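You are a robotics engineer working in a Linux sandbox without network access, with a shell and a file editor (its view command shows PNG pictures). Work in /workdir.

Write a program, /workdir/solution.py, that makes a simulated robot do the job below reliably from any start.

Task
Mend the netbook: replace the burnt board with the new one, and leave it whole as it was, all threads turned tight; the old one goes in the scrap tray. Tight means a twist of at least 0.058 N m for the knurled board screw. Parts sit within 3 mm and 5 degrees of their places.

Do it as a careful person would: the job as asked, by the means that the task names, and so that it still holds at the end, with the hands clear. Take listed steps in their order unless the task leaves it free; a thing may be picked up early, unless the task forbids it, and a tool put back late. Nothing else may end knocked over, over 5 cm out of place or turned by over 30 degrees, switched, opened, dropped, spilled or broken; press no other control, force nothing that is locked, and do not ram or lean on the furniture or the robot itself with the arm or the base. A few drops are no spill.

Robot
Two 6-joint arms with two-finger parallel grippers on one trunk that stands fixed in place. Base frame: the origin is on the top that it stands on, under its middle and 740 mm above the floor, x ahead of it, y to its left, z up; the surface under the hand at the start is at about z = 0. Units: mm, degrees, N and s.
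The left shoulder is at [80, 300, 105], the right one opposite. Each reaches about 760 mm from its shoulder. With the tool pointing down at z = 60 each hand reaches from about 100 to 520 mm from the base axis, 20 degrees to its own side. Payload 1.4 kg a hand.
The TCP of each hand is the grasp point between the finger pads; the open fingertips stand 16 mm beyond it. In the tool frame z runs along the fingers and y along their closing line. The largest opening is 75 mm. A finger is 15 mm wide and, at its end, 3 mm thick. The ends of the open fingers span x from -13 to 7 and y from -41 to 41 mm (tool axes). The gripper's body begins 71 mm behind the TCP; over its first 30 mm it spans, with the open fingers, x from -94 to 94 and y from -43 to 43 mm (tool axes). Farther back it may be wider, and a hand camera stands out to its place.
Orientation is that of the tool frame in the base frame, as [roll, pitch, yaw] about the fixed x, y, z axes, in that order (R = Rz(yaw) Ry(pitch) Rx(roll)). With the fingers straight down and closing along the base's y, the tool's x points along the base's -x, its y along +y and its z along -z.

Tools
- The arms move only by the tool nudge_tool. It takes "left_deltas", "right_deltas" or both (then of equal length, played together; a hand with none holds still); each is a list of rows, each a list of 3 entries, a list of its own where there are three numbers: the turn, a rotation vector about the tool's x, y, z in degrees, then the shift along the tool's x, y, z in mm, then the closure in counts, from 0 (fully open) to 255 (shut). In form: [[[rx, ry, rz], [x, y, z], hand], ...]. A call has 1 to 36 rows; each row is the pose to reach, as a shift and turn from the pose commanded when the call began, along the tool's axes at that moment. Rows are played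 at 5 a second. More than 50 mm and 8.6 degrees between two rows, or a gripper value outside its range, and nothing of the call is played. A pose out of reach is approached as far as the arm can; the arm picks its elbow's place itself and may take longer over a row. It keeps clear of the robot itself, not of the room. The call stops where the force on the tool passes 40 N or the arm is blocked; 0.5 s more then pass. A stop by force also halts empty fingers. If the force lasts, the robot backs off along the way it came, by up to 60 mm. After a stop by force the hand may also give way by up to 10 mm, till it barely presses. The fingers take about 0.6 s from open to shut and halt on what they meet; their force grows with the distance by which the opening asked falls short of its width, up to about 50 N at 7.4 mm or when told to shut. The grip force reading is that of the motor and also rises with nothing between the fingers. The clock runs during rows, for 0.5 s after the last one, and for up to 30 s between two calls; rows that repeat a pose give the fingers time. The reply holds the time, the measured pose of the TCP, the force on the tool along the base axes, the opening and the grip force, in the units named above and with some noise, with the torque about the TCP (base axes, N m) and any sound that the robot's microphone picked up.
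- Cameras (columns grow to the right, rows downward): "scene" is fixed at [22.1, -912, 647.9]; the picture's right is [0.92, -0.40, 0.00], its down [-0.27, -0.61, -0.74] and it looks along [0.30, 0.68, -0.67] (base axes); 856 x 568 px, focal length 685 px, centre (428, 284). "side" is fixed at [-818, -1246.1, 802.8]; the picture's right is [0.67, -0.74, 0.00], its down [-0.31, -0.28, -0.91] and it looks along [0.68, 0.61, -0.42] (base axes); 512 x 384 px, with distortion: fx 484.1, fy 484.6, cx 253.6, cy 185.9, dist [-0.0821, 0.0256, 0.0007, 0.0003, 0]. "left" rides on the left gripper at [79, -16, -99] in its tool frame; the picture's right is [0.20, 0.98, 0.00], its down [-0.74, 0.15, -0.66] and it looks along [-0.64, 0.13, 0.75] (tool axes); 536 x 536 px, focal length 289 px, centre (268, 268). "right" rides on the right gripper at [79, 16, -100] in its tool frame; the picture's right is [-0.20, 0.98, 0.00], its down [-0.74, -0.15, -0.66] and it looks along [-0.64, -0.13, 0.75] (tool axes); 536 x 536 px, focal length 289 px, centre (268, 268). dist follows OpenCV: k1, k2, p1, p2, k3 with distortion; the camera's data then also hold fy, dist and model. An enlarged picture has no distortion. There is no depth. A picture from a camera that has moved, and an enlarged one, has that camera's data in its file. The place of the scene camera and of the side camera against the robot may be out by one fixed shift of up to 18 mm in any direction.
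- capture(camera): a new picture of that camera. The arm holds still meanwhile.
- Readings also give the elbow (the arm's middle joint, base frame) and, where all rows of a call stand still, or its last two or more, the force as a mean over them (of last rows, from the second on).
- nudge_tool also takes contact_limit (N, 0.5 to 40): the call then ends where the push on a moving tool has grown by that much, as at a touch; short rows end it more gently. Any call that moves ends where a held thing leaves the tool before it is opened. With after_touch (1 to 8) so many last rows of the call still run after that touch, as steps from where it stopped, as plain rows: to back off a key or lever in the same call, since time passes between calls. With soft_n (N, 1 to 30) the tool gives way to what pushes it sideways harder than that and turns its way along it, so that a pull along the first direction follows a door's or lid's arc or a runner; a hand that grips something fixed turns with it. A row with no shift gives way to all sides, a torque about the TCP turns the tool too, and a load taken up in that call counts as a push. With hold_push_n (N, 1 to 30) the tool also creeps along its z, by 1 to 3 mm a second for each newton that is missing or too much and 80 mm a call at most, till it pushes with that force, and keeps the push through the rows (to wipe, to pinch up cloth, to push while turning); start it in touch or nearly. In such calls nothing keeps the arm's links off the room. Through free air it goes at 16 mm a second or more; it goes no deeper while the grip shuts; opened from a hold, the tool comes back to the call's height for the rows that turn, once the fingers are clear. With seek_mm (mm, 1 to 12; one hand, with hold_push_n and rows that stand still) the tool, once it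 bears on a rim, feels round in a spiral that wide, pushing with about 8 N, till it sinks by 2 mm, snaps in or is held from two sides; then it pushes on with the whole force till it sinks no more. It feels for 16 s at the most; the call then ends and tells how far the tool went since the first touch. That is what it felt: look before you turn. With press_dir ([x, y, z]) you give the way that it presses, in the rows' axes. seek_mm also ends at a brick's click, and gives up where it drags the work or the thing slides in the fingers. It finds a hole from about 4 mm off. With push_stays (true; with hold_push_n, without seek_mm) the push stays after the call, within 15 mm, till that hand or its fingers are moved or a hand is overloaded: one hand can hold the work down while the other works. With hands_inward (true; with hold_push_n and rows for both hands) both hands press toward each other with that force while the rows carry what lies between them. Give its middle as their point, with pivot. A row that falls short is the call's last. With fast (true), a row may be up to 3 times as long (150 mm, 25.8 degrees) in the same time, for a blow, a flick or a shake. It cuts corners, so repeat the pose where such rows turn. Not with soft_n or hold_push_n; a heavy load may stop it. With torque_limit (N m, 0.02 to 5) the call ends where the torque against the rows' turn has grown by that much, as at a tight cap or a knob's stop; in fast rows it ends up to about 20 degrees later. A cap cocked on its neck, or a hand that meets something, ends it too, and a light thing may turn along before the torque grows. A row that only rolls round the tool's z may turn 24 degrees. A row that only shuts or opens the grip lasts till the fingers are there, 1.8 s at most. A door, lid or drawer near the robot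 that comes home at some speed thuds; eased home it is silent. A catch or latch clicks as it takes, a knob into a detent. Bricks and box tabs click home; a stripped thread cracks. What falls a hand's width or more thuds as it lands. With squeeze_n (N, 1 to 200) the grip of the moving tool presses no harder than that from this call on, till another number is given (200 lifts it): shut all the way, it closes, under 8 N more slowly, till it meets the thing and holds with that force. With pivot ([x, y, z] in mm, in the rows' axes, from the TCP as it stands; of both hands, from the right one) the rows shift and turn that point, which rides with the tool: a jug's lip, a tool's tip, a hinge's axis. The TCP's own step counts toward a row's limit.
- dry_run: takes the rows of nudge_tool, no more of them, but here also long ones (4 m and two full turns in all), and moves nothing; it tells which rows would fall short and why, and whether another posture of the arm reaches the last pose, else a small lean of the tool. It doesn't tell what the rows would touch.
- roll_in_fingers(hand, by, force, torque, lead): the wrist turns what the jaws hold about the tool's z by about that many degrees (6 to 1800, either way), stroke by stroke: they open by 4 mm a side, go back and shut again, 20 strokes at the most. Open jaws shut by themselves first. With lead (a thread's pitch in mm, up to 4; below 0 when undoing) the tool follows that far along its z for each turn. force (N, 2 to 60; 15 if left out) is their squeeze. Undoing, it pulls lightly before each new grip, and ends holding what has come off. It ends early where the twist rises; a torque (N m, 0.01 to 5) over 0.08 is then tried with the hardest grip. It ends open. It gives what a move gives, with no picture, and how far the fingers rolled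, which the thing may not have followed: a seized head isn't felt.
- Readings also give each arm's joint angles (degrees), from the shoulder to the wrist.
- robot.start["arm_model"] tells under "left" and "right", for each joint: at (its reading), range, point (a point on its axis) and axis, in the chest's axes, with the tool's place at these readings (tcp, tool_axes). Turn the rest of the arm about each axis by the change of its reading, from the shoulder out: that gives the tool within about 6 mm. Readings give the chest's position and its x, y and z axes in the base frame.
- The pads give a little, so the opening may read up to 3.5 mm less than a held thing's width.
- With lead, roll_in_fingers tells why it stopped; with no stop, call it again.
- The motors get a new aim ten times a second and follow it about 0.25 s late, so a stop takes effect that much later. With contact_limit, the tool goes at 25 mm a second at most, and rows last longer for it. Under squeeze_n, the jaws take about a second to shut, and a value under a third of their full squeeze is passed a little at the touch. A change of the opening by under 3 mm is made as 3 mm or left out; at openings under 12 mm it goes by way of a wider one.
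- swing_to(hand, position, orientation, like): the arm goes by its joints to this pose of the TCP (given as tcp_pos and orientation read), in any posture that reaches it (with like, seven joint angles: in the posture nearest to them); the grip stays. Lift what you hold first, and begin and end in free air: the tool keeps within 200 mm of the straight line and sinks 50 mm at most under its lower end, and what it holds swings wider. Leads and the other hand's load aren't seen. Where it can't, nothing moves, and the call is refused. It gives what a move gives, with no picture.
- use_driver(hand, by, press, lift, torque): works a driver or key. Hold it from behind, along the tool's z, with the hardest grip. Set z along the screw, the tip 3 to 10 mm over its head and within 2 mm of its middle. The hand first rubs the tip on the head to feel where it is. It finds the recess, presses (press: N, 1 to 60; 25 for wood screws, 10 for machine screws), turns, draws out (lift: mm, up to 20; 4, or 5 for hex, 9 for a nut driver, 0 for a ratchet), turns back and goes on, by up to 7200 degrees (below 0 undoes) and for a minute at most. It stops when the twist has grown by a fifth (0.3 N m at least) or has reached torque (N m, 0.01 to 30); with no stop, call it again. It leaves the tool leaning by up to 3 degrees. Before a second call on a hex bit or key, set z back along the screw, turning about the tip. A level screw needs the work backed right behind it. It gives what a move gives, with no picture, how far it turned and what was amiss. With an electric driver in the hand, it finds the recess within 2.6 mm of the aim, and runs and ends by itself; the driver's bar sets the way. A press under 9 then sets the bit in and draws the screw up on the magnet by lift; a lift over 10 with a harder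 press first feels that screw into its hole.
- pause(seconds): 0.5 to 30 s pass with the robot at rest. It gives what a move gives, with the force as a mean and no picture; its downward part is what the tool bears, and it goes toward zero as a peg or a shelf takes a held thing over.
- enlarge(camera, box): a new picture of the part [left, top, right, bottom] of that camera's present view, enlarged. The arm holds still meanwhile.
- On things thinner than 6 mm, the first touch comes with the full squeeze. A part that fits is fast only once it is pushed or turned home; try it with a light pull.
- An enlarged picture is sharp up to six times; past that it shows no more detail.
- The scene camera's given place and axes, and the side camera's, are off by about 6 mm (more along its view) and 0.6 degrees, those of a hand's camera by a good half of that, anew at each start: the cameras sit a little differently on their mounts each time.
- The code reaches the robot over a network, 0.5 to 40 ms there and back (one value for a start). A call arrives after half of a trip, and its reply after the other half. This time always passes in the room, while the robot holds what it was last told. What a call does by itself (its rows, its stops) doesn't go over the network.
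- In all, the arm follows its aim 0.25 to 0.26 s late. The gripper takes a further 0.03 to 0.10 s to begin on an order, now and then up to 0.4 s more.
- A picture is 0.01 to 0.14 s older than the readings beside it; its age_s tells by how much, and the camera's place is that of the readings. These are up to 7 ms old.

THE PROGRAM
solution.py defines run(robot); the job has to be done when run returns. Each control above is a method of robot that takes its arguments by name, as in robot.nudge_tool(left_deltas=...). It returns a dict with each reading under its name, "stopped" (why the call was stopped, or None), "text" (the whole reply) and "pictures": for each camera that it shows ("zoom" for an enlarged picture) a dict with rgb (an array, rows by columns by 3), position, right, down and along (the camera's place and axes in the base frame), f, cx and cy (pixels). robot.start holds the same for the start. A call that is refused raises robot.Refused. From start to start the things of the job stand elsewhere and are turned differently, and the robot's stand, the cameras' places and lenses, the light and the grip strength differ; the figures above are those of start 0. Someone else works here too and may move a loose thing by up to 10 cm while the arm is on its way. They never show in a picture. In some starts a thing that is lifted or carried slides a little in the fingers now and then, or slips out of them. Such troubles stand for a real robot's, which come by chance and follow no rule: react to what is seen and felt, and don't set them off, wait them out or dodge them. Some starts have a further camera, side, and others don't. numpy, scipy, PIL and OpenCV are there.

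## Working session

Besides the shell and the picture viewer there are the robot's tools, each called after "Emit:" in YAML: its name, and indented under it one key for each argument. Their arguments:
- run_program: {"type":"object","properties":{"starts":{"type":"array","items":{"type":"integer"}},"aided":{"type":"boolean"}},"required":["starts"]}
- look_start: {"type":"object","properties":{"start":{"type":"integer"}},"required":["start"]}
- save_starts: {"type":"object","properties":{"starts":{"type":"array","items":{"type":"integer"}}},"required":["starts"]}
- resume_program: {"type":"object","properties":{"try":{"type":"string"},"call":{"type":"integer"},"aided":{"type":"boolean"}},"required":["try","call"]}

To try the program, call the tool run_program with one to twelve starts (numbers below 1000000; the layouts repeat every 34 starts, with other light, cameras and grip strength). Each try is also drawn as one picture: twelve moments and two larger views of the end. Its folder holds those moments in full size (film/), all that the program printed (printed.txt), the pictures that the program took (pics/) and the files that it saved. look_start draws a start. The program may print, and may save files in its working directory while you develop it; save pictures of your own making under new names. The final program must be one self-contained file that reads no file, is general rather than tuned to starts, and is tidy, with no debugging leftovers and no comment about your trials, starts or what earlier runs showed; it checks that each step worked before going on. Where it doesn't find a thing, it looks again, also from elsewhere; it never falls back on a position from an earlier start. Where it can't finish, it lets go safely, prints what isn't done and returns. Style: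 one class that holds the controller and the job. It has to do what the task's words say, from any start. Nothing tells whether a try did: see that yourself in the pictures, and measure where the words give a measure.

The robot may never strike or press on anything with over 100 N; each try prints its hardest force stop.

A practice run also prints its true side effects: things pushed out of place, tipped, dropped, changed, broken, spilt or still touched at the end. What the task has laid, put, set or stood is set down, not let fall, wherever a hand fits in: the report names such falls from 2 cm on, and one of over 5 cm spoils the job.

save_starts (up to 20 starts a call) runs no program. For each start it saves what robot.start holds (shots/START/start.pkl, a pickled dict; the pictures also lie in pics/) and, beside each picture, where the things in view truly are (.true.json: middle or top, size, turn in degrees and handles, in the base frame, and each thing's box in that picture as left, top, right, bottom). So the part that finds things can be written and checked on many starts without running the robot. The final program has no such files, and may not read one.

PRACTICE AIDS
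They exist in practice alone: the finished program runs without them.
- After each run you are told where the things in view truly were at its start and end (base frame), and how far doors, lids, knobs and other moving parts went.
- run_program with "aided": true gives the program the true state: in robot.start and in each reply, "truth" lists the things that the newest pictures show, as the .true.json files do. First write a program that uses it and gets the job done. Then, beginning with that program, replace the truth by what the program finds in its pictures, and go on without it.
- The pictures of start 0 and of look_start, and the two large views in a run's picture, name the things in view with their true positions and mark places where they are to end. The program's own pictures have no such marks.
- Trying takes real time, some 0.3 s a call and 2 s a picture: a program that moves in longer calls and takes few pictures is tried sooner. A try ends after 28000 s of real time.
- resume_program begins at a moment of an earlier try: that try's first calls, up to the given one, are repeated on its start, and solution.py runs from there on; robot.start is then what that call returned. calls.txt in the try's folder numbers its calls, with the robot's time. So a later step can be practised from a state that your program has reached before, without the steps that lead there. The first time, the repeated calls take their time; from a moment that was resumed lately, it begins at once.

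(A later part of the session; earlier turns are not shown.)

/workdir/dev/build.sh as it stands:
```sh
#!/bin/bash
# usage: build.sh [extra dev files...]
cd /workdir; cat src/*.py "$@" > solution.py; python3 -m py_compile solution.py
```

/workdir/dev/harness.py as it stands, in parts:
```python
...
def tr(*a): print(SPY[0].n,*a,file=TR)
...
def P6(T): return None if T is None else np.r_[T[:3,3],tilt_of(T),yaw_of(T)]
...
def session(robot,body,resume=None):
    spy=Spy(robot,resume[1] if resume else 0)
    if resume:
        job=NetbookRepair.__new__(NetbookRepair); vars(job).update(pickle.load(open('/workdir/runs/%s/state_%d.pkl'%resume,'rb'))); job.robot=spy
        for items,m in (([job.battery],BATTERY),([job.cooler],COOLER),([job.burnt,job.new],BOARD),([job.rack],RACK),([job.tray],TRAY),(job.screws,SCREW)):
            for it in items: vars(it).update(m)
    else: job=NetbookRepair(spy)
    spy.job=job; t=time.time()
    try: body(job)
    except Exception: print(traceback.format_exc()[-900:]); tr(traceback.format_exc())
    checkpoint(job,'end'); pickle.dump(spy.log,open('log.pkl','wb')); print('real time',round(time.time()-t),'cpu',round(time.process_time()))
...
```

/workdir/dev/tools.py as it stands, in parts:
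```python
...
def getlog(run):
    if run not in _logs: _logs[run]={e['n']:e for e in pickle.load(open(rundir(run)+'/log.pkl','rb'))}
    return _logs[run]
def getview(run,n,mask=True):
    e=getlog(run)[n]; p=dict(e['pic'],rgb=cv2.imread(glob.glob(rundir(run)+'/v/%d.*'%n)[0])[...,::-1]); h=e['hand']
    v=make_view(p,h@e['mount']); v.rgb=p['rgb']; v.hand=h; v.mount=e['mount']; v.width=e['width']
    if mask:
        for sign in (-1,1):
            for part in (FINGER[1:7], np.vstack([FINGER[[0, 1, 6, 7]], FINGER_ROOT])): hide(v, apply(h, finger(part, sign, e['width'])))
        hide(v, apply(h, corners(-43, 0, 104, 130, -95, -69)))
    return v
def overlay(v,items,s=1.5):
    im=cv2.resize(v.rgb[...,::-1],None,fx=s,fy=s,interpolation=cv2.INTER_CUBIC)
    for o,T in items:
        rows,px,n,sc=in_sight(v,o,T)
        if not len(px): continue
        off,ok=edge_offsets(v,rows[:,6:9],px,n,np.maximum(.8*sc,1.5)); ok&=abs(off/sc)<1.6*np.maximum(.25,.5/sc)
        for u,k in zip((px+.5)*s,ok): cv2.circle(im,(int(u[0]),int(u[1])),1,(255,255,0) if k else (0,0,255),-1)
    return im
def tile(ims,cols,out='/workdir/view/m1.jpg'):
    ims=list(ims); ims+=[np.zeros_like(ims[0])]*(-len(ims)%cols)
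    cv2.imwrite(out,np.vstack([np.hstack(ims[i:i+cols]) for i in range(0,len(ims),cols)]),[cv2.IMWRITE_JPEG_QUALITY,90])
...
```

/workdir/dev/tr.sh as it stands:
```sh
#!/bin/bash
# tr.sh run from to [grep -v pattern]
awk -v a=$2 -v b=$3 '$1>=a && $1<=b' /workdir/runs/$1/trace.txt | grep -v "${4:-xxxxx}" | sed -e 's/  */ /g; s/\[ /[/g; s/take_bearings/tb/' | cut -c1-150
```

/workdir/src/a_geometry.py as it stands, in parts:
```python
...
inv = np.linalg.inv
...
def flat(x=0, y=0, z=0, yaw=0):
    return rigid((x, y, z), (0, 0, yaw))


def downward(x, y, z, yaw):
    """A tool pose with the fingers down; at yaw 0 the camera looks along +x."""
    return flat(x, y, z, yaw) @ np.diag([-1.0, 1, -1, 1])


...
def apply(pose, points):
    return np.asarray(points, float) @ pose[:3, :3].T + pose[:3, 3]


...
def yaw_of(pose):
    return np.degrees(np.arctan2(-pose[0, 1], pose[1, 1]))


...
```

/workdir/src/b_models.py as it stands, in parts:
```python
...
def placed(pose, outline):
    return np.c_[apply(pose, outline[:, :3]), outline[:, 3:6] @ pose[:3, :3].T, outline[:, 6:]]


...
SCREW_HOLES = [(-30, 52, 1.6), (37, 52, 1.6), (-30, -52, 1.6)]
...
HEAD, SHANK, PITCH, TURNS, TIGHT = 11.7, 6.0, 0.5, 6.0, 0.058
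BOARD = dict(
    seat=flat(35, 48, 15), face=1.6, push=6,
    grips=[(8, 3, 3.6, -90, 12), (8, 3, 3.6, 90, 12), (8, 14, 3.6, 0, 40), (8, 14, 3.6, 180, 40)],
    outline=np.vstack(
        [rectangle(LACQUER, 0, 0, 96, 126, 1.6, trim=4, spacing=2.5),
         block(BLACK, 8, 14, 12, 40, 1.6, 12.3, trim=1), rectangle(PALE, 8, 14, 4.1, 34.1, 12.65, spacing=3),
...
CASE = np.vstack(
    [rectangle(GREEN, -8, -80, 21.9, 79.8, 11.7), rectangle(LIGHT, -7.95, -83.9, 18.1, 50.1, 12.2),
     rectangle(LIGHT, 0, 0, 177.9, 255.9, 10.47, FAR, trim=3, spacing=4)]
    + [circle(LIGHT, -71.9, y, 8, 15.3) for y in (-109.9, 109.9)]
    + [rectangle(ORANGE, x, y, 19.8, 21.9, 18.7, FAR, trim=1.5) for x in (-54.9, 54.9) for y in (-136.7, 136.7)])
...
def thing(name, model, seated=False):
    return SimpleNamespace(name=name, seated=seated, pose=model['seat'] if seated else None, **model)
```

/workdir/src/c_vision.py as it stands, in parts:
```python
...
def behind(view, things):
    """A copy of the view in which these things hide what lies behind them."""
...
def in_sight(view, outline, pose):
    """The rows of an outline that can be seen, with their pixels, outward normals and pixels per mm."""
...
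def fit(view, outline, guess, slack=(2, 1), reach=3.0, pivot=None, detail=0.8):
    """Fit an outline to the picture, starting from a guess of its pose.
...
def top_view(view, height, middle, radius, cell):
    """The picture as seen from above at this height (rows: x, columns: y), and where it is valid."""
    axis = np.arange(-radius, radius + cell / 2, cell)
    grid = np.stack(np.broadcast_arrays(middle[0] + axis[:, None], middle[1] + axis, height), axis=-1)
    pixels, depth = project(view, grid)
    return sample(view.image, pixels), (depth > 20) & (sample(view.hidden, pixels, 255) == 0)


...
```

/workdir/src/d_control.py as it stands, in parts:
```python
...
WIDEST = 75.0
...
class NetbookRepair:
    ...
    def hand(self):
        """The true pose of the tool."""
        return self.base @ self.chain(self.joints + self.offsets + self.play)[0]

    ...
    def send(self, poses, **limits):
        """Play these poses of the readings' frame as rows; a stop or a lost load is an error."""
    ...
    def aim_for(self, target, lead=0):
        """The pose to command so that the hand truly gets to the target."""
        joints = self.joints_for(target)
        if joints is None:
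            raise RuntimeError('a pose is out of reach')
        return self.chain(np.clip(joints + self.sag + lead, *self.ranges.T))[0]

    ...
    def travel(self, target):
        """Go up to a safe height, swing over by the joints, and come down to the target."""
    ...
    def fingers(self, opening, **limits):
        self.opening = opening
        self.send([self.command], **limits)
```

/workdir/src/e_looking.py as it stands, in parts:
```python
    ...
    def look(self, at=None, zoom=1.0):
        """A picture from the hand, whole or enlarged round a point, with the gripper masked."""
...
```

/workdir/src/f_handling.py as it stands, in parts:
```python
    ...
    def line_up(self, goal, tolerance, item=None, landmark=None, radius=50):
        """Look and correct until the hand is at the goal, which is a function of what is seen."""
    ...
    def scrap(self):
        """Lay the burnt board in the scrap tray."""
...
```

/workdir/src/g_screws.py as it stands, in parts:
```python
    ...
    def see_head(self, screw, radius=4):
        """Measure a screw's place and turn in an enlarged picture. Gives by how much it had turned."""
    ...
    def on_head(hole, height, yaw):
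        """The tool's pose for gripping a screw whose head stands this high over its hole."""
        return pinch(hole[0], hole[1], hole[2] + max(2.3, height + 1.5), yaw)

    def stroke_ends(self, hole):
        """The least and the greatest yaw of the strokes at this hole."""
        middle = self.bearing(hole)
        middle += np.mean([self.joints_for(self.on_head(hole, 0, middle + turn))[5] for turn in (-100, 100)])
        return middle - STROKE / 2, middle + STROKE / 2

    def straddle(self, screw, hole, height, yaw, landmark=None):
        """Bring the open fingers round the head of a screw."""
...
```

```bash
cd /workdir; dev/tr.sh 017_start1 560 660 | grep -v "^[0-9]* tb\|line_up\|??" | head -70
```

```text
561 see_head 56/1.00 56/1.00 [-0.18 -0.17 0.04 -0. -0. 2.87] at [5.52 99.83 31.22 0. -73.97] grip 
562 roll [5.55 99.2 33.51 0.6 -81.85] 8.0 52.0 F [2.0, 1.3, -0.1] Mz 0.09 t 623.6
563 roll [5.34 100.17 34.54 0.02 142.46] 19.0 0.0 F [2.3, 3.2, 1.1] Mz -0.04 t 626.5
565 see_head 56/1.00 56/1.00 [0.01 0.01 0.06 -0. -0. -0.74] at [5.71 100.01 30.96 0. 60.29] grip 
566 roll [5.66 100.22 34.05 0.02 -81.92] 8.0 52.4 F [2.5, 2.0, -0.4] Mz 0.05 t 630.6
567 roll [6.02 99.73 33.1 0.21 142.48] 19.0 0.1 F [3.4, 2.4, -0.2] Mz -0.06 t 633.5
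571 see_head 56/1.00 56/1.00 [-0.21 -0.21 -0.12 -0. -0. 2.18] at [5.48 99.79 30.53 0. -162.54] grip 
572 roll [5.78 100.18 33.48 0.17 -81.86] 8.0 51.8 F [5.0, 1.9, 0.7] Mz 0.07 t 638.4
573 roll [5.94 100.85 33.28 0.2 142.54] 19.0 0.1 F [3.4, 3.0, 0.8] Mz -0.08 t 641.7
575 see_head 56/1.00 56/1.00 [-0.18 -0.18 0. -0. -0. 0.05] at [5.51 99.82 30.22 0. -27.48] grip 
576 roll [5.23 99.58 33.2 0.19 -81.91] 8.0 52.7 F [4.6, 1.7, 2.0] Mz 0.06 t 645.8
577 roll [5.56 100.81 34.14 0.04 142.28] 19.0 0.0 F [1.5, 1.3, 0.3] Mz -0.06 t 649.1
579 see_head 56/1.00 56/1.00 [-0.26 -0.25 0. -0. -0. 1.2 ] at [5.44 99.75 29.91 0. 108.72] grip 
580 roll [5.71 99.65 33.12 0.49 -81.91] 8.0 51.7 F [4.0, 4.1, 0.7] Mz 0.08 t 653.2
581 roll [6.56 101.43 32.86 0.17 142.3 ] 19.0 0.0 F [-0.3, 0.2, 0.0] Mz -0.07 t 656.6
585 see_head 56/1.00 56/1.00 [-0.18 -0.15 0.07 -0. -0. 0.65] at [5.52 99.84 29.67 0. -115.63] grip 
586 roll [5.94 99.57 32.71 0.22 -81.91] 8.0 51.9 F [6.0, 1.1, 1.6] Mz 0.08 t 661.4
587 roll [5.5 101.16 33.2 0.13 142.49] 19.0 0.0 F [2.7, 3.1, -1.0] Mz -0.05 t 665.0
591 see_head 56/1.00 56/1.00 [-0.2 -0.2 -0.03 -0. -0. 0.66] at [5.5 99.8 29.32 0. 20.03] grip 
592 roll [5.42 99.82 33.06 0.53 -81.62] 8.0 52.0 F [4.1, 2.3, -0.7] Mz 0.07 t 669.8
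593 roll [5.05 100.65 33.41 0.11 142.48] 19.0 0.0 F [2.5, 2.5, 1.5] Mz -0.07 t 673.2
595 see_head 56/1.00 56/1.00 [-0.27 -0.26 -0.03 -0. -0. 0.4 ] at [5.42 99.74 28.98 0. 155.43] grip 
596 roll [5.14 99.36 32.57 0.24 -80.27] 8.0 52.5 F [2.6, 2.4, -0.1] Mz 0.28 t 677.2
597 roll [6.23 100.65 33.9 0.11 142.53] 19.0 0.0 F [3.0, 4.2, 0.3] Mz 0.0 t 680.6
601 see_head 56/1.00 56/1.00 [-0.21 -0.21 -0.11 -0. -0. 8.38] at [5.49 99.79 28.78 0. -61.19] grip 
602 !! None stopped in row 14 (right hand): the held thing left the tool; the commanded pose is now the measured one
602 roll FAILED stopped in row 14 (right hand): the held thing left the tool; the commanded pose is now the measured one []
602 tighten FAILED stopped in row 14 (right hand): the held thing left the tool; the commanded pose is now the measured one ['56/1.00', '56/1.00', '29
603 travel [5.15 100.43 56.3 0. 142.05] miss [2.64 0.55 0.37] lag [-0.07 0.28 -0.24 -0.31 0.26 -0.42] F [2.3, 1.4, 0.7]
608 see_head 56/1.00 56/1.00 [-0.06 -0.33 -2.74 -0. -0. 11.83] at [5.64 99.66 29.15 0. 11.83] grip 
615 see_head 56/1.00 56/1.00 [-0.02 -0.03 -0.14 -0. -0. 0.13] at [5.62 99.63 29.01 0. 11.96] grip 
616 !! None stopped in row 13 (right hand): the held thing left the tool; the commanded pose is now the measured one
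616 roll FAILED stopped in row 13 (right hand): the held thing left the tool; the commanded pose is now the measured one []
616 tighten FAILED stopped in row 13 (right hand): the held thing left the tool; the commanded pose is now the measured one ['56/1.00', '302/0.70', '3
617 travel [5.15 100.43 56.3 0. 142.09] miss [1.24 -1.64 -0.34] lag [-0.21 -0.17 0.38 -0.52 0.39 -0.44] F [-1.1, -1.9, 0.7]
622 see_head 56/1.00 56/1.00 [-0.01 -0.28 -2.59 -0. -0. 10.18] at [5.69 99.72 29.3 0. 10.18] grip 
629 see_head 56/1.00 56/1.00 [-0.05 -0.07 -0.26 -0. -0. 0.13] at [5.64 99.65 29.04 0. 10.31] grip 
630 roll [5.15 98.83 33.52 0.41 -80.74] 8.0 51.6 F [6.2, 3.6, 0.0] Mz 0.32 t 716.9
631 roll [3.07 100.49 33.81 0.53 141.87] 19.0 0.1 F [4.1, 2.5, -0.5] Mz -0.06 t 720.2
635 see_head 56/1.00 56/1.00 [-0.29 -0.28 -0.14 -0. -0. 42.26] at [5.4 99.71 28.76 0. -172.43] grip 
636 !! None stopped in row 15 (right hand): the held thing left the tool; the commanded pose is now the measured one
636 roll FAILED stopped in row 15 (right hand): the held thing left the tool; the commanded pose is now the measured one []
636 tighten FAILED stopped in row 15 (right hand): the held thing left the tool; the commanded pose is now the measured one ['56/1.00', '56/1.00', '30
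637 travel [5.15 100.43 56.3 0. 142.04] miss [0.51 -0.74 -1.47] lag [0.08 0.33 0.18 -0.38 0.54 -0.1 ] F [0.3, -1.0, 1.4]
642 see_head 56/1.00 56/1.00 [-0.06 -0.33 -2.79 -0. -0. 5.62] at [5.64 99.67 29.11 0. 5.62] grip 
647 see_head 56/1.00 56/1.00 [-0.02 -0.03 -0.13 -0. -0. 0.23] at [5.62 99.64 28.98 0. 5.86] grip 
648 !! None stopped in row 13 (right hand): the held thing left the tool; the commanded pose is now the measured one
648 roll FAILED stopped in row 13 (right hand): the held thing left the tool; the commanded pose is now the measured one []
648 tighten FAILED stopped in row 13 (right hand): the held thing left the tool; the commanded pose is now the measured one ['56/1.00', '56/1.00', '30
649 travel [5.14 100.43 56.3 0. 142.16] miss [0.73 0.16 0.06] lag [0.02 0.07 0.09 -0.35 0.32 -0.39] F [-0.8, -0.6, 2.6]
652 see_head 56/1.00 56/1.00 [-0.03 -0.32 -2.75 -0. -0. 4.37] at [5.67 99.68 29.15 0. 4.37] grip 
657 see_head 56/1.00 56/1.00 [-0.02 -0.03 -0.11 -0. -0. 0.15] at [5.64 99.65 29.04 0. 4.52] grip 
658 !! None stopped in row 13 (right hand): the held thing left the tool; the commanded pose is now the measured one
658 roll FAILED stopped in row 13 (right hand): the held thing left the tool; the commanded pose is now the measured one []
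658 tighten FAILED stopped in row 13 (right hand): the held thing left the tool; the commanded pose is now the measured one ['56/1.00', '56/1.00', '30
658 ## checkpoint end t 754.9
```

```bash
cd /workdir; dev/tr.sh 017_start0 29 46 | cut -c1-120; dev/tr.sh 017_start0 420 448 | cut -c1-130 | grep -v " tb"; cat > dev/t3.py <<'E'
exec(open('/workdir/dev/tools.py').read())
ims=[]
for run,n in (('017_start0',462),('017_start0',480),('017_start0',483),('017_start0',500),('017_start1',471),('017_start0',1093)):
    L=getlog(run)
    while 'pic' not in L[n]: n+=1
    v=getview(run,n); ims.append(overlay(v,[(CASE,np.eye(4))],1.1))
tile(ims,3)
E
python3 dev/t3.py
```

```text
29 travel [70.98 291.53 110.07 10. 44.57] miss [-6.48 -7.03 -0.9 ] lag [0.1 -0.68 1.41 1.34 0.19 -0.01] F [-6.7, -6.8, -
30 spot new board False 112/0.25 104/0.23 70/0.15 79/0.17 55/0.13 
31 travel [-303.08 -288.49 110. 0. -100. ] miss [-1.05 -2.2 -0.04] lag [-0.07 -0.04 0.08 -0.17 0.06 0.33] F [-0.6, 0.7, 
32 spot new board False 100/0.28 86/0.23 48/0.15 56/0.14 0/0.00 
33 travel [-127.93 -257.61 110. 0. -60. ] miss [-0.31 -2.26 0.2 ] lag [-0.19 -0.05 0.04 -0.08 0.05 -0.14] F [-2.5, 4.3, 
34 spot new board False 142/0.31 99/0.22 41/0.12 50/0.11 0/0.00 
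35 travel [-6.77 -331.77 110.07 10. -50. ] miss [-0.05 -1.34 0.59] lag [-0.07 -0.1 0.03 0.04 0.02 -0.29] F [-0.6, 1.6, -
36 spot new board False 61/0.13 67/0.16 47/0.11 27/0.09 0/0.00 
37 travel [-40.42 68.98 110. 0. 25. ] miss [-0.51 -0.97 1.33] lag [-0.06 -0.44 0.2 0.28 0.04 -0.36] F [0.1, 0.2, 0.3]
38 spot new board False 279/0.66 72/0.16 77/0.20 63/0.17 91/0.95 
39 travel [-148.05 203.2 110. 0. 65. ] miss [2.51 0.5 -0.65] lag [-0.35 0.06 0.06 -0.1 0.04 -0.61] F [-0.9, 0.9, -0.4]
40 spot new board False 45/0.11 67/0.15 59/0.20 43/0.16 52/0.85 
41 travel [-0.82 273.97 110. 0. 50. ] miss [-0.17 -0.18 -1.02] lag [-0.12 -0.04 0.28 0.06 -0.13 -0.11] F [-5.1, -6.1, -2
42 spot new board True 377/0.92 158/0.38 55/0.12 67/0.16 377/0.92 [75.29 297.69 11.77 1.13 -12.77]
43 travel [68.72 291.17 110.07 10. 44.73] miss [-0.08 -0.39 0.91] lag [-0.13 -0.42 0.52 -0.07 -0.08 -0.03] F [-6.3, -6.2
44 spot new board True 419/0.93 77/0.17 71/0.16 123/0.27 419/0.93 [78.77 300.75 13.61 1.4 -12.63]
45 travel [-33.52 272.78 110. 0. 53.67] miss [-0. 0.1 -1.69] lag [0. -0.83 1.6 -1.16 0.15 -0.14] F [5.2, 6.4, 1.7]
46 spot screw rack True 122/0.69 85/0.48 92/0.52 70/0.40 122/0.69 [-39.99 265.93 2.69 1.09 -0.16]
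46 ## checkpoint after clearing the screw rack t 74.0
46 ==== taking the battery out
420 see_head 56/1.00 15/0.27 [-0.22 0.2 -0.32 -0. 0. -21.22] at [-40.13 296.13 23.38 0. -21.22] grip 
420 ## checkpoint after undoing screw 3 t 462.5
420 ==== scrapping the burnt board
421 travel [38.8 -276. 110. 0. -39.36] miss [0.64 0.05 1.72] lag [-0.06 0.44 -0.85 0.58 0.06 0.35] F [5.1, -3.8, 1.9]
423 spot scrap tray True 69/0.58 68/0.47 13/0.10 97/0.67 63/0.44 112/0.74 [26.02 -262.03 1.72 1.34 -21.43]
424 travel [43. 50.3 65.2 0. -90. ] miss [0.99 -0.78 0.54] lag [-0.23 -0.11 0.11 -0.37 0.07 0.02] F [5.5, -0.6, 1.3]
425 refit burnt board 347/0.79 [-0.03 -0.13 0.17 0.12 -0.21 -0.01] at [34.97 47.87 15.17 0.24 -0.01]
427 refit burnt board 293/0.75 [-0.03 0.05 0.24 0.08 0.66 -0.14] at [34.94 47.91 15.41 0.49 -0.15]
427 line_up calls 1 [0.02 -0.01 -0.81 0.24 -0.27 0.16]
429 refit burnt board 281/0.74 [-0.05 -0.07 -0.06 -0.1 0.15 -0.07] at [34.89 47.84 15.35 0.61 -0.22]
429 line_up calls 1 [-0.52 0.01 -0.55 -0.1 0.16 0.18]
430 hold burnt board 11.5 30.9
432 refit burnt board 277/0.76 [0.03 0.29 0.37 -0. -0.04 0.1 ] at [33.94 48.09 27.68 0.76 -0.1 ]
433 travel [34.02 -262.42 63.94 1.29 -111.6 ] miss [2.24 1.96 1.93] lag [0.18 0.18 -0.51 0.33 -0.37 -0.27] F [-2.0, 1.7, -1.6]
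434 refit burnt board 249/0.68 [-0.34 0.23 0.25 0.35 1. -0.56] at [23.31 -263.68 44.07 1.14 -22.54]
434 refit scrap tray 116/1.00 [-0.51 1.11 1.14 0.19 1.33 0.04] at [25.51 -260.92 2.86 1.08 -21.36]
436 refit burnt board 266/0.73 [0.46 -0.38 -0.49 -0.46 -1.51 0.79] at [27.37 -261.11 41.39 2.08 -20.59]
436 refit scrap tray 122/1.00 [0.54 0.35 0.16 -0.09 -0.02 0.07] at [26.05 -260.57 3.03 1.15 -21.3 ]
436 line_up calls 3 [-0.71 0.29 1.38 0.65 1.8 -0.75]
443 press (3, 16) calls 6 [-0.54 -0.03 -8.17] F [3.0, -3.8, 7.2] over 2.1 
447 refit burnt board 304/0.77 [0.05 -0.11 0.94 -0.23 -0.22 -0.3 ] at [25.15 -260.86 7.1 1.06 -21.39]
448 refit scrap tray 126/0.79 [-1.5 -1.6 -0.37 0.26 0.5 -0.26] at [24.55 -262.17 2.65 1.29 -21.55]
448 ## checkpoint after scrapping the burnt board t 491.5
448 ==== fitting the new board
```

View /workdir/view/m1.jpg

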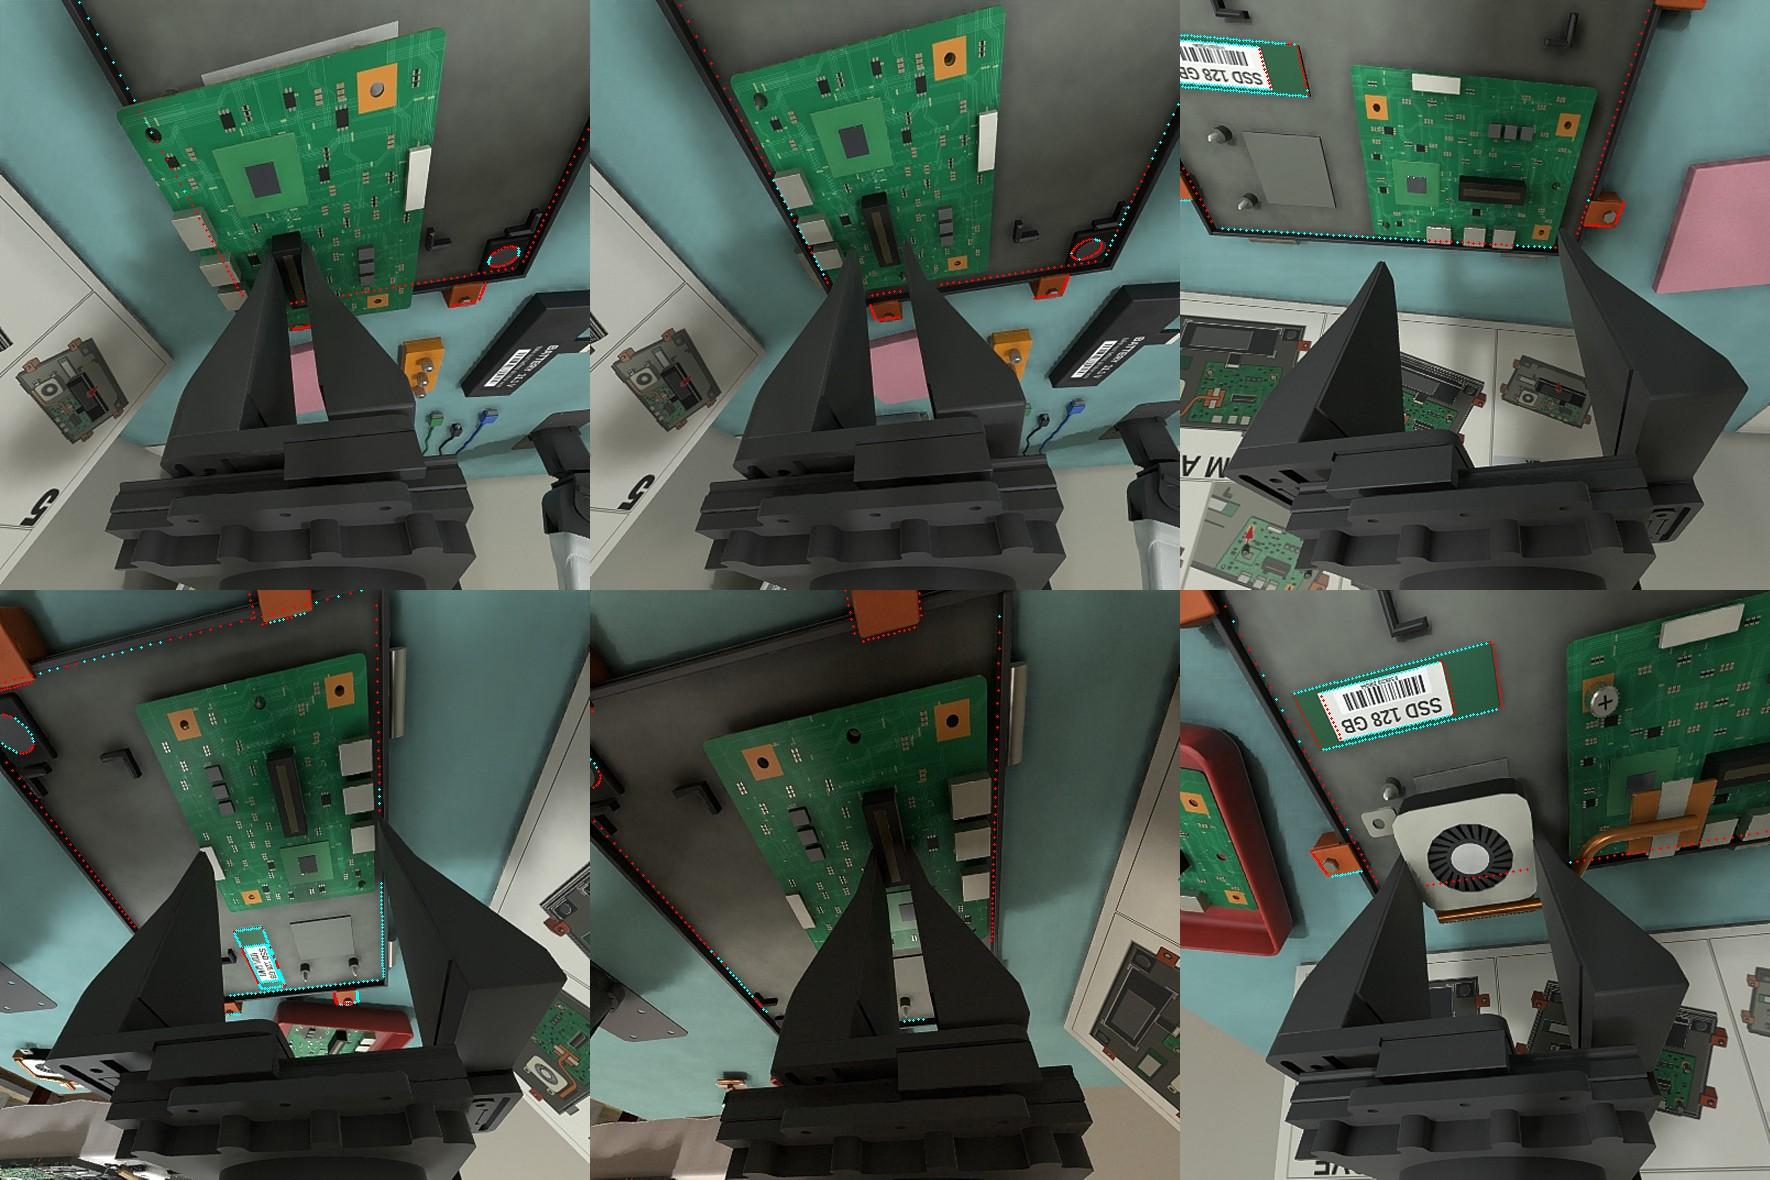

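```bash
cd /workdir; cat > dev/x5.py <<'E'
def views(j,places):
    for p in places:
        j.travel(downward(*p)); j.fingers(WIDEST); j.look()
        j.look(apply(j.hand,(45,0,p[2]-12)),1.7)
def body(j):
    views(j,[(-40,40,70,-90),(-40,-30,90,-90),(20,20,120,-60),(-30,60,70,0),(-20,-50,70,0),(70,-50,70,0),(60,60,70,0),(-30,110,70,90),(30,40,110,90),(-20,-20,70,90),(-60,80,80,140),(-60,-100,80,-130),(30,-110,70,-90),(50,120,70,80)])
    j.scrap()
    views(j,[(40,20,70,-90),(60,50,70,0),(40,80,70,90),(10,70,110,130),(30,30,130,-30)])
def run(robot): session(robot,body,('017_start1',425))
E
dev/build.sh dev/harness.py dev/x5.py
```

```text
(no output)
```

Emit:
resume_program:
  try: "017_start1"
  call: 425

```text
start 1: the program ran to its end; ended at 601 s after 110 calls; force stops 0; side effects: none; picture: runs/018_start1/film.png
truly, at the start (base frame, mm): new board middle [288.0, 55.0, 17.0], turned 157.0 degrees; knurled board screw middle [353.0, -167.0, 19.0], turned -90.0 degrees; knurled board screw middle [286.0, -167.0, 19.0], turned -90.0 degrees; knurled board screw middle [286.0, -272.0, 19.0], turned -90.0 degrees; netbook cooler middle [332.0, -303.0, 20.0], turned -90.0 degrees; netbook battery middle [239.0, -257.0, 18.0], turned -90.0 degrees; burnt board middle [316.0, -219.0, 21.0], turned -90.0 degrees; scrap top [238.0, -520.0, 4.0], turned -76.0 degrees; netbook leaflet middle [532.0, -240.0, 133.0], turned -89.0 degrees; wiring chart middle [553.0, 375.0, 133.0], turned -90.0 degrees; red power plug middle [242.0, 223.0, 6.0], turned 180.0 degrees; yellow network plug middle [277.0, 167.0, 7.0], turned 180.0 degrees; green data plug middle [207.0, 163.0, 5.0], turned 180.0 degrees; black power plug middle [172.0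, 218.0, 6.0], turned 180.0 degrees; scrap tray middle [238.0, -520.0, 13.0], turned -76.0 degrees; foam pad middle [338.0, -21.0, 5.0], turned -116.0 degrees
truly, at the end (base frame, mm): new board middle [-45.0, -534.0, 6.0], turned 156.0 degrees; knurled board screw middle [242.0, -6.0, 15.0], turned 134.0 degrees; knurled board screw middle [242.0, -35.0, 15.0], turned 130.0 degrees; knurled board screw middle [242.0, 24.0, 15.0], turned 161.0 degrees; netbook cooler middle [72.0, -561.0, 8.0], turned -105.0 degrees; netbook battery middle [139.0, -59.0, 8.0], turned 84.0 degrees; burnt board middle [239.0, -520.0, 10.0], turned -75.0 degrees; scrap top [238.0, -520.0, 4.0], turned -76.0 degrees; wiring chart middle [553.0, 375.0, 133.0], turned -90.0 degrees; red power plug middle [242.0, 223.0, 6.0], turned 180.0 degrees; yellow network plug middle [277.0, 167.0, 7.0], turned 180.0 degrees; netbook leaflet middle [532.0, -240.0, 133.0], turned -89.0 degrees; foam pad middle [338.0, -21.0, 5.0], turned -116.0 degrees; green data plug middle [207.0, 163.0, 5.0], turned 180.0 degrees; black power plug middle [172.0, 218.0, 6.0], turned 180.0 degrees; blue data plug middle [137.0, 173.0, 5.0], turned 180.0 degrees
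real time 87 cpu 2
```

```bash
cd /workdir; cat > dev/x6.py <<'E'
def body(j):
    screw,hole=j.screws[0],apply(j.new.pose,SCREW_HOLES[0]); low,high=j.stroke_ends(hole)
    j.straddle(screw,hole,3,high)
    def roll(h,yaws,opening,**k):
        count=int(abs(yaws[1]-yaws[0])/(23 if opening else 16))+2
        rows=[j.aim_for(j.on_head(hole,h,yaw)) for yaw in np.linspace(*yaws,count)[1:]]
        j.opening=opening
        try: j.send([j.command]+rows,squeeze_n=55,**k); st=False
        except RuntimeError as e: st=True
        tr('R',yaws,P6(j.hand),j.width,'Mz',j.reply['right_moment'][2],'F',j.reply['right_contact_force'],j.reply['clock']); return st
    for k in range(13):
        h=max(0,3-.31*k)
        if roll(h,(high,low),0,torque_limit=0.07): break
        roll(h,(low,high),19,fast=True); j.line_up(lambda:j.on_head(hole,h,high),1.5,radius=0)
    for k in range(4): j.send([j.command]); tr('S',P6(j.hand),j.reply['right_moment'][2],j.lag)
    j.fingers(19); tr('O',P6(j.hand),j.reply['right_moment'][2],j.lag)
    y=low+(yaw_of(j.hand)-low)%360
    roll(0,(y,high),19,fast=True); j.line_up(lambda:j.on_head(hole,0,high),1.5,radius=0)
    screw.pose=flat(*hole)@flat(z=HEAD); j.see_head(screw)
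    y=high
    for o,n in ((19,6),(0,20)):
        for k in range(n): roll(0,(y,y-6),o); y-=6
def run(robot): session(robot,body,('017_start1',544))
E
dev/build.sh dev/harness.py dev/x6.py
```

```text
(no output)
```

Emit:
resume_program:
  try: "017_start1"
  call: 544

```text
start 1: the program ran to its end; ended at 673 s after 34 calls; force stops 0; side effects: none; picture: runs/019_start1/film.png
truly, at the start (base frame, mm): new board middle [288.0, 55.0, 17.0], turned 157.0 degrees; knurled board screw middle [353.0, -167.0, 19.0], turned -90.0 degrees; knurled board screw middle [286.0, -167.0, 19.0], turned -90.0 degrees; knurled board screw middle [286.0, -272.0, 19.0], turned -90.0 degrees; netbook cooler middle [332.0, -303.0, 20.0], turned -90.0 degrees; netbook battery middle [239.0, -257.0, 18.0], turned -90.0 degrees; burnt board middle [316.0, -219.0, 21.0], turned -90.0 degrees; scrap top [238.0, -520.0, 4.0], turned -76.0 degrees; netbook leaflet middle [532.0, -240.0, 133.0], turned -89.0 degrees; wiring chart middle [553.0, 375.0, 133.0], turned -90.0 degrees; red power plug middle [242.0, 223.0, 6.0], turned 180.0 degrees; yellow network plug middle [277.0, 167.0, 7.0], turned 180.0 degrees; green data plug middle [207.0, 163.0, 5.0], turned 180.0 degrees; black power plug middle [172.0, 218.0, 6.0], turned 180.0 degrees; scrap tray middle [238.0, -520.0, 13.0], turned -76.0 degrees; foam pad middle [338.0, -21.0, 5.0], turned -116.0 degrees
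truly, at the end (base frame, mm): new board middle [317.0, -219.0, 21.0], turned -90.0 degrees; knurled board screw middle [242.0, -6.0, 15.0], turned 134.0 degrees; knurled board screw middle [286.0, -168.0, 20.0], turned 107.0 degrees; knurled board screw middle [242.0, 24.0, 15.0], turned 161.0 degrees; netbook cooler middle [72.0, -561.0, 8.0], turned -105.0 degrees; netbook battery middle [139.0, -59.0, 8.0], turned 84.0 degrees; burnt board middle [238.0, -518.0, 10.0], turned -75.0 degrees; scrap top [238.0, -520.0, 4.0], turned -76.0 degrees; foam pad middle [338.0, -21.0, 5.0], turned -116.0 degrees; wiring chart middle [553.0, 375.0, 133.0], turned -90.0 degrees; red power plug middle [242.0, 223.0, 6.0], turned 180.0 degrees; yellow network plug middle [277.0, 167.0, 7.0], turned 180.0 degrees; netbook leaflet middle [532.0, -240.0, 133.0], turned -89.0 degrees; green data plug middle [207.0, 163.0, 5.0], turned 180.0 degrees; black power plug middle [172.0, 218.0, 6.0], turned 180.0 degrees; blue data plug middle [137.0, 173.0, 5.0], turned 180.0 degrees
       ~~~~^^^^^
  File "solution.py", line 1275, in body
    if roll(h,(high,low),0,torque_limit=0.07): break
       ~~~~^^^^^^^^^^^^^^^^^^^^^^^^^^^^^^^^^^
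  File "solution.py", line 1270, in roll
    try: j.send([j.command]+rows,squeeze_n=55,**k); st=False
         ~~~~~~^^^^^^^^^^^^^^^^^^^^^^^^^^^^^^^^^^^
  File "solution.py", line 527, in send
    self.take(self.robot.nudge_tool(right_deltas=[[s[3:], s[:3], closure] for s in steps], **limits))
              ~~~~~~~~~~~~~~~~~~~~~^^^^^^^^^^^^^^^^^^^^^^^^^^^^^^^^^^^^^^^^^^^^^^^^^^^^^^^^^^^^^^^^^
  File "solution.py", line 1203, in call
    r=getattr(s._r,name)(**k); s.truth=r.get('truth')
           ~~~~~~~~~~~~^^
Refused: row 2 steps farther than a row can; nothing moved

real time 66 cpu 1
```

```bash
cd /workdir; ls runs | tail -3; grep " R \| S \| O \|!!" runs/019_*/trace.txt | sed -e 's/np.float64//g; s/\(\.[0-9]\)[0-9]\{4,\}/\1/g; s/  */ /g' | cut -c1-190
```

```text
017_start1
018_start1
019_start1
552 R ((142.5), (-82.4)) [ 5.81 99.98 34.58 0.58 -81.99] 8.0 Mz 0.08 F [4.7, 3.6, -0.7] 608.6
553 R ((-82.4), (142.5)) [ 6.07 101.49 35.06 0.14 142.3 ] 19.0 Mz -0.06 F [2.5, 2.5, 0.2] 612.0
555 R ((142.5), (-82.4)) [ 5.68 99.75 33.92 0.21 -82.01] 8.0 Mz 0.07 F [5.9, 3.8, -0.1] 616.8
556 R ((-82.4), (142.5)) [ 6.32 100.69 35.31 0.17 142.39] 19.0 Mz -0.07 F [0.4, 1.2, 0.8] 620.1
558 R ((142.5), (-82.4)) [ 5.5 99.95 34.54 0.27 -82.14] 8.0 Mz 0.09 F [5.0, 2.4, 0.6] 625.7
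559 R ((-82.4), (142.5)) [ 6.02 101.24 34.36 0.06 142.46] 19.0 Mz -0.06 F [1.3, 1.7, 0.6] 629.1
561 R ((142.5), (-82.4)) [ 5.58 100.11 34.02 0.21 -82.3 ] 8.0 Mz 0.03 F [4.5, 1.9, 0.6] 635.5
562 R ((-82.4), (142.5)) [ 6.08 100.29 34.74 0.1 142.4 ] 19.0 Mz -0.05 F [-0.3, 0.9, -3.4] 639.1
564 R ((142.5), (-82.4)) [ 5.15 100.34 33.65 0.41 -81.73] 8.0 Mz 0.08 F [5.4, 2.2, -0.5] 643.5
565 R ((-82.4), (142.5)) [ 6.01 101.09 34.75 0.24 142.57] 19.0 Mz -0.05 F [2.2, 0.8, 1.3] 646.8
567 R ((142.5), (-82.4)) [ 5.41 100.79 33.73 0.33 -81.9 ] 8.0 Mz 0.05 F [6.2, 0.0, 0.7] 652.9
568 R ((-82.4), (142.5)) [ 5.87 101.16 33.73 0.14 142.2 ] 19.0 Mz -0.06 F [3.3, 3.7, 0.4] 656.3
570 R ((142.5), (-82.4)) [ 5.56 99.38 32.46 0.27 -81.63] 8.0 Mz 0.06 F [3.3, 2.7, -0.5] 661.5
571 R ((-82.4), (142.5)) [ 5.76 100.64 34. 0.17 142.27] 19.0 Mz -0.05 F [0.2, 0.6, 0.2] 664.8
573 R ((142.5), (-82.4)) [ 5.36 99.64 33.39 0.61 -81.77] 8.0 Mz 0.09 F [3.4, 1.2, 0.7] 669.2
574 R ((-82.4), (142.5)) [ 6.96 101.29 32.86 0.17 142.33] 19.0 Mz -0.05 F [3.0, 3.6, 1.3] 672.6
```

```bash
cd /workdir; sed -i 's/torque_limit=0.07)/torque_limit=0.07,fast=True)/' dev/x6.py; sed -i 's/print(traceback.format_exc()\[-900:\])/print(traceback.format_exc()[-200:])/' dev/harness.py; dev/build.sh dev/harness.py dev/x6.py
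```

```text
(no output)
```

Emit:
resume_program:
  try: "017_start1"
  call: 544

```text
start 1: the program ran to its end; ended at 721 s after 71 calls; force stops 0; side effects: nb screw is still touched; picture: runs/020_start1/film.png
truly, at the start (base frame, mm): new board middle [288.0, 55.0, 17.0], turned 157.0 degrees; knurled board screw middle [353.0, -167.0, 19.0], turned -90.0 degrees; knurled board screw middle [286.0, -167.0, 19.0], turned -90.0 degrees; knurled board screw middle [286.0, -272.0, 19.0], turned -90.0 degrees; netbook cooler middle [332.0, -303.0, 20.0], turned -90.0 degrees; netbook battery middle [239.0, -257.0, 18.0], turned -90.0 degrees; burnt board middle [316.0, -219.0, 21.0], turned -90.0 degrees; scrap top [238.0, -520.0, 4.0], turned -76.0 degrees; netbook leaflet middle [532.0, -240.0, 133.0], turned -89.0 degrees; wiring chart middle [553.0, 375.0, 133.0], turned -90.0 degrees; red power plug middle [242.0, 223.0, 6.0], turned 180.0 degrees; yellow network plug middle [277.0, 167.0, 7.0], turned 180.0 degrees; green data plug middle [207.0, 163.0, 5.0], turned 180.0 degrees; black power plug middle [172.0, 218.0, 6.0], turned 180.0 degrees; scrap tray middle [238.0, -520.0, 13.0], turned -76.0 degrees; foam pad middle [338.0, -21.0, 5.0], turned -116.0 degrees
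truly, at the end (base frame, mm): new board middle [317.0, -219.0, 21.0], turned -90.0 degrees; knurled board screw middle [242.0, -6.0, 15.0], turned 134.0 degrees; knurled board screw middle [286.0, -167.0, 19.0], turned 11.0 degrees; knurled board screw middle [242.0, 24.0, 15.0], turned 161.0 degrees; netbook cooler middle [72.0, -561.0, 8.0], turned -105.0 degrees; netbook battery middle [139.0, -59.0, 8.0], turned 84.0 degrees; burnt board middle [238.0, -518.0, 10.0], turned -75.0 degrees; scrap top [238.0, -520.0, 4.0], turned -76.0 degrees; foam pad middle [338.0, -21.0, 5.0], turned -116.0 degrees; wiring chart middle [553.0, 375.0, 133.0], turned -90.0 degrees; red power plug middle [242.0, 223.0, 6.0], turned 180.0 degrees; yellow network plug middle [277.0, 167.0, 7.0], turned 180.0 degrees; netbook leaflet middle [532.0, -240.0, 133.0], turned -89.0 degrees; green data plug middle [207.0, 163.0, 5.0], turned 180.0 degrees; black power plug middle [172.0, 218.0, 6.0], turned 180.0 degrees; blue data plug middle [137.0, 173.0, 5.0], turned 180.0 degrees
real time 95 cpu 2
```

```bash
cd /workdir; grep " R \| S \| O \|!!" runs/020_*/trace.txt | sed -e 's/np.float64//g; s/\(\.[0-9]\)[0-9]\{4,\}/\1/g; s/  */ /g; s/ F .*//' | cut -c1-260 | tail -n +15
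cat > dev/t4.py <<'E'
exec(open('/workdir/dev/tools.py').read())
run='018_start1'; L=getlog(run); V=[]
ns=[n for n in L if L[n]['name']=='enlarge' and L[n-1]['name']=='capture']
B=thing('b',BOARD,True)
for k,n in enumerate(ns):
    a,b=getview(run,n-1),getview(run,n)
    seated=[B] if k<14 else []
    O=np.vstack([in_sight(behind(a,seated),CASE,np.eye(4))[0]]+[placed(p.pose,p.outline) for p in seated])
    f=fit(a,O,np.eye(4),(3,1),5,a.hand[:3,3]); a.camera=inv(f.pose)@a.camera; b.camera=a.camera.copy()
    g=fit(b,O,np.eye(4),(.3,.1),1.5,a.hand[:3,3]); b.camera=inv(g.pose)@b.camera
    a.seated=b.seated=seated; V+=[a,b]; print(n,f.count,round(f.share,2),g.count,round(g.share,2),end='; ')
pickle.dump(V,open('/tmp/V.pkl','wb'))
ims=[]
for k in (4,16,10,36,34,2):
    im,val=top_view(V[k],10.4,(0,0),155,.55); im=(im*val[...,None])[::-1,::-1,::-1]
    ims.append(np.clip(255*(im/255)**.7,0,255).astype(np.uint8)[70:-70])
tile(ims,3)
E
python3 dev/t4.py
```

```text
575 R ((142.5), (-82.4)) [ 5.87 100.21 32.71 0.67 -81.92] 8.0 Mz 0.07
576 R ((-82.4), (142.5)) [ 6.26 99.96 33.01 0.09 142.38] 19.0 Mz -0.06
578 R ((142.5), (-82.4)) [ 5.16 100.18 32.29 0.22 -81.95] 8.0 Mz 0.1
579 R ((-82.4), (142.5)) [ 5.86 101.04 33.8 0.22 142.55] 19.0 Mz -0.07
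581 !! None stopped in row 14 (right hand): the torque grew by the amount asked; the commanded pose is now the measured one
581 R ((142.5), (-82.4)) [ 4.73 101.12 32.98 0.4 -31.51] 8.0 Mz -0.12
582 S [ 4.73 101.12 32.98 0.4 -31.51] -0.09 [0. 0. 0. 0. 0. 0.]
583 S [ 4.73 101.12 32.98 0.4 -31.51] -0.09 [0. 0. 0. 0. 0. 0.]
584 S [ 4.73 101.12 32.97 0.4 -31.41] -0.07 [-0.01 -0.01 0.01 -0. -0. 0.09]
585 S [ 4.73 101.02 32.97 0.4 -31.41] -0.09 [ 0.01 -0. 0. 0. -0. 0.11]
586 O [ 4.73 100.42 33.07 0.39 -30.91] -0.06 [ 0.07 -0.01 0.03 -0.02 -0. 0.67]
587 R ((-30.9), (142.5)) [ 5.37 99.58 33.45 0.04 143.19] 19.0 Mz -0.08
590 R ((142.5), (136.5)) [ 4.95 99.67 33.37 0.09 137.74] 19.0 Mz 0.06
591 R ((136.5), (130.5)) [ 6. 99.82 33.1 0.2 131.84] 19.0 Mz 0.07
592 R ((130.5), (124.5)) [ 5.26 99.57 33.38 0.2 125.95] 19.0 Mz 0.05
593 R ((124.5), (118.5)) [ 5.93 100.03 33.03 0.2 119.85] 19.0 Mz 0.05
594 R ((118.5), (112.5)) [ 6.3 100.59 33.2 0.23 114.15] 19.0 Mz 0.08
595 R ((112.5), (106.5)) [ 5.78 100.95 33.37 0.26 108.15] 19.0 Mz 0.07
596 R ((106.5), (100.5)) [ 4.99 100. 33.46 0.3 102.74] 8.0 Mz 0.14
597 R ((100.5), (94.5)) [ 5. 99.86 33.45 0.22 96.94] 8.0 Mz 0.2
598 R ((94.5), (88.5)) [ 4.82 100.02 33.64 0.33 90.74] 8.0 Mz 0.17
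599 R ((88.5), (82.5)) [ 4.86 99.88 33.55 0.42 84.94] 8.0 Mz 0.2
600 R ((82.5), (76.5)) [ 4.78 100.33 33.54 0.45 79.24] 8.0 Mz 0.27
601 R ((76.5), (70.5)) [ 4.94 99.89 33.45 0.2 73.34] 8.0 Mz 0.23
602 R ((70.5), (64.5)) [ 4.8 99.84 33.57 0.57 67.14] 8.0 Mz 0.26
603 R ((64.5), (58.5)) [ 4.87 99.89 33.59 0.37 61.24] 8.0 Mz 0.22
604 R ((58.5), (52.5)) [ 4.65 99.74 33.31 0.53 54.74] 8.0 Mz 0.22
605 R ((52.5), (46.5)) [ 4.63 99.68 33.35 0.52 48.94] 8.0 Mz 0.12
606 R ((46.5), (40.5)) [ 4.82 99.91 33.28 0.43 43.04] 8.0 Mz 0.22
607 R ((40.5), (34.5)) [ 4.71 99.74 33.32 0.41 37.24] 8.0 Mz 0.29
608 R ((34.5), (28.5)) [ 4.71 99.76 33.27 0.47 31.44] 8.0 Mz 0.29
609 R ((28.5), (22.5)) [ 4.61 99.98 33.11 0.38 25.64] 8.0 Mz 0.28
610 R ((22.5), (16.5)) [ 4.82 99.89 33.16 0.53 19.54] 8.0 Mz 0.29
611 R ((16.5), (10.5)) [ 4.53 100.1 33.53 0.41 13.34] 8.0 Mz 0.25
612 R ((10.5), (4.5)) [ 4.85 100.39 33.49 0.29 7.24] 8.0 Mz 0.2
613 R ((4.5), (-1.4)) [ 5.16 100.38 33.65 0.2 0.94] 8.0 Mz 0.15
614 R ((-1.4), (-7.4)) [ 5.57 100.26 33.3 0.38 -4.86] 8.0 Mz 0.18
615 R ((-7.4), (-13.4)) [ 5.68 99.94 33.27 0.24 -10.56] 8.0 Mz 0.31
429 651 0.79 283 0.82; 433 383 0.74 314 0.76; 437 549 0.71 598 0.81; 441 560 0.79 350 0.9; 445 549 0.87 323 0.9; 449 479 0.9 297 0.87; 453 475 0.81 439 0.91; 457 404 0.82 310 0.85; 461 480 0.77 467 0.83; 465 532 0.83 353 0.88; 469 309 0.71 165 0.57; 474 314 0.83 283 0.86; 478 338 0.86 344 0.92; 482 394 0.83 364 0.88; 519 298 0.79 127 0.88; 523 205 0.97 51 0.93; 527 129 0.77 82 0.96; 531 160 0.77 134 0.75; 535 364 0.81 304 0.95; 
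```

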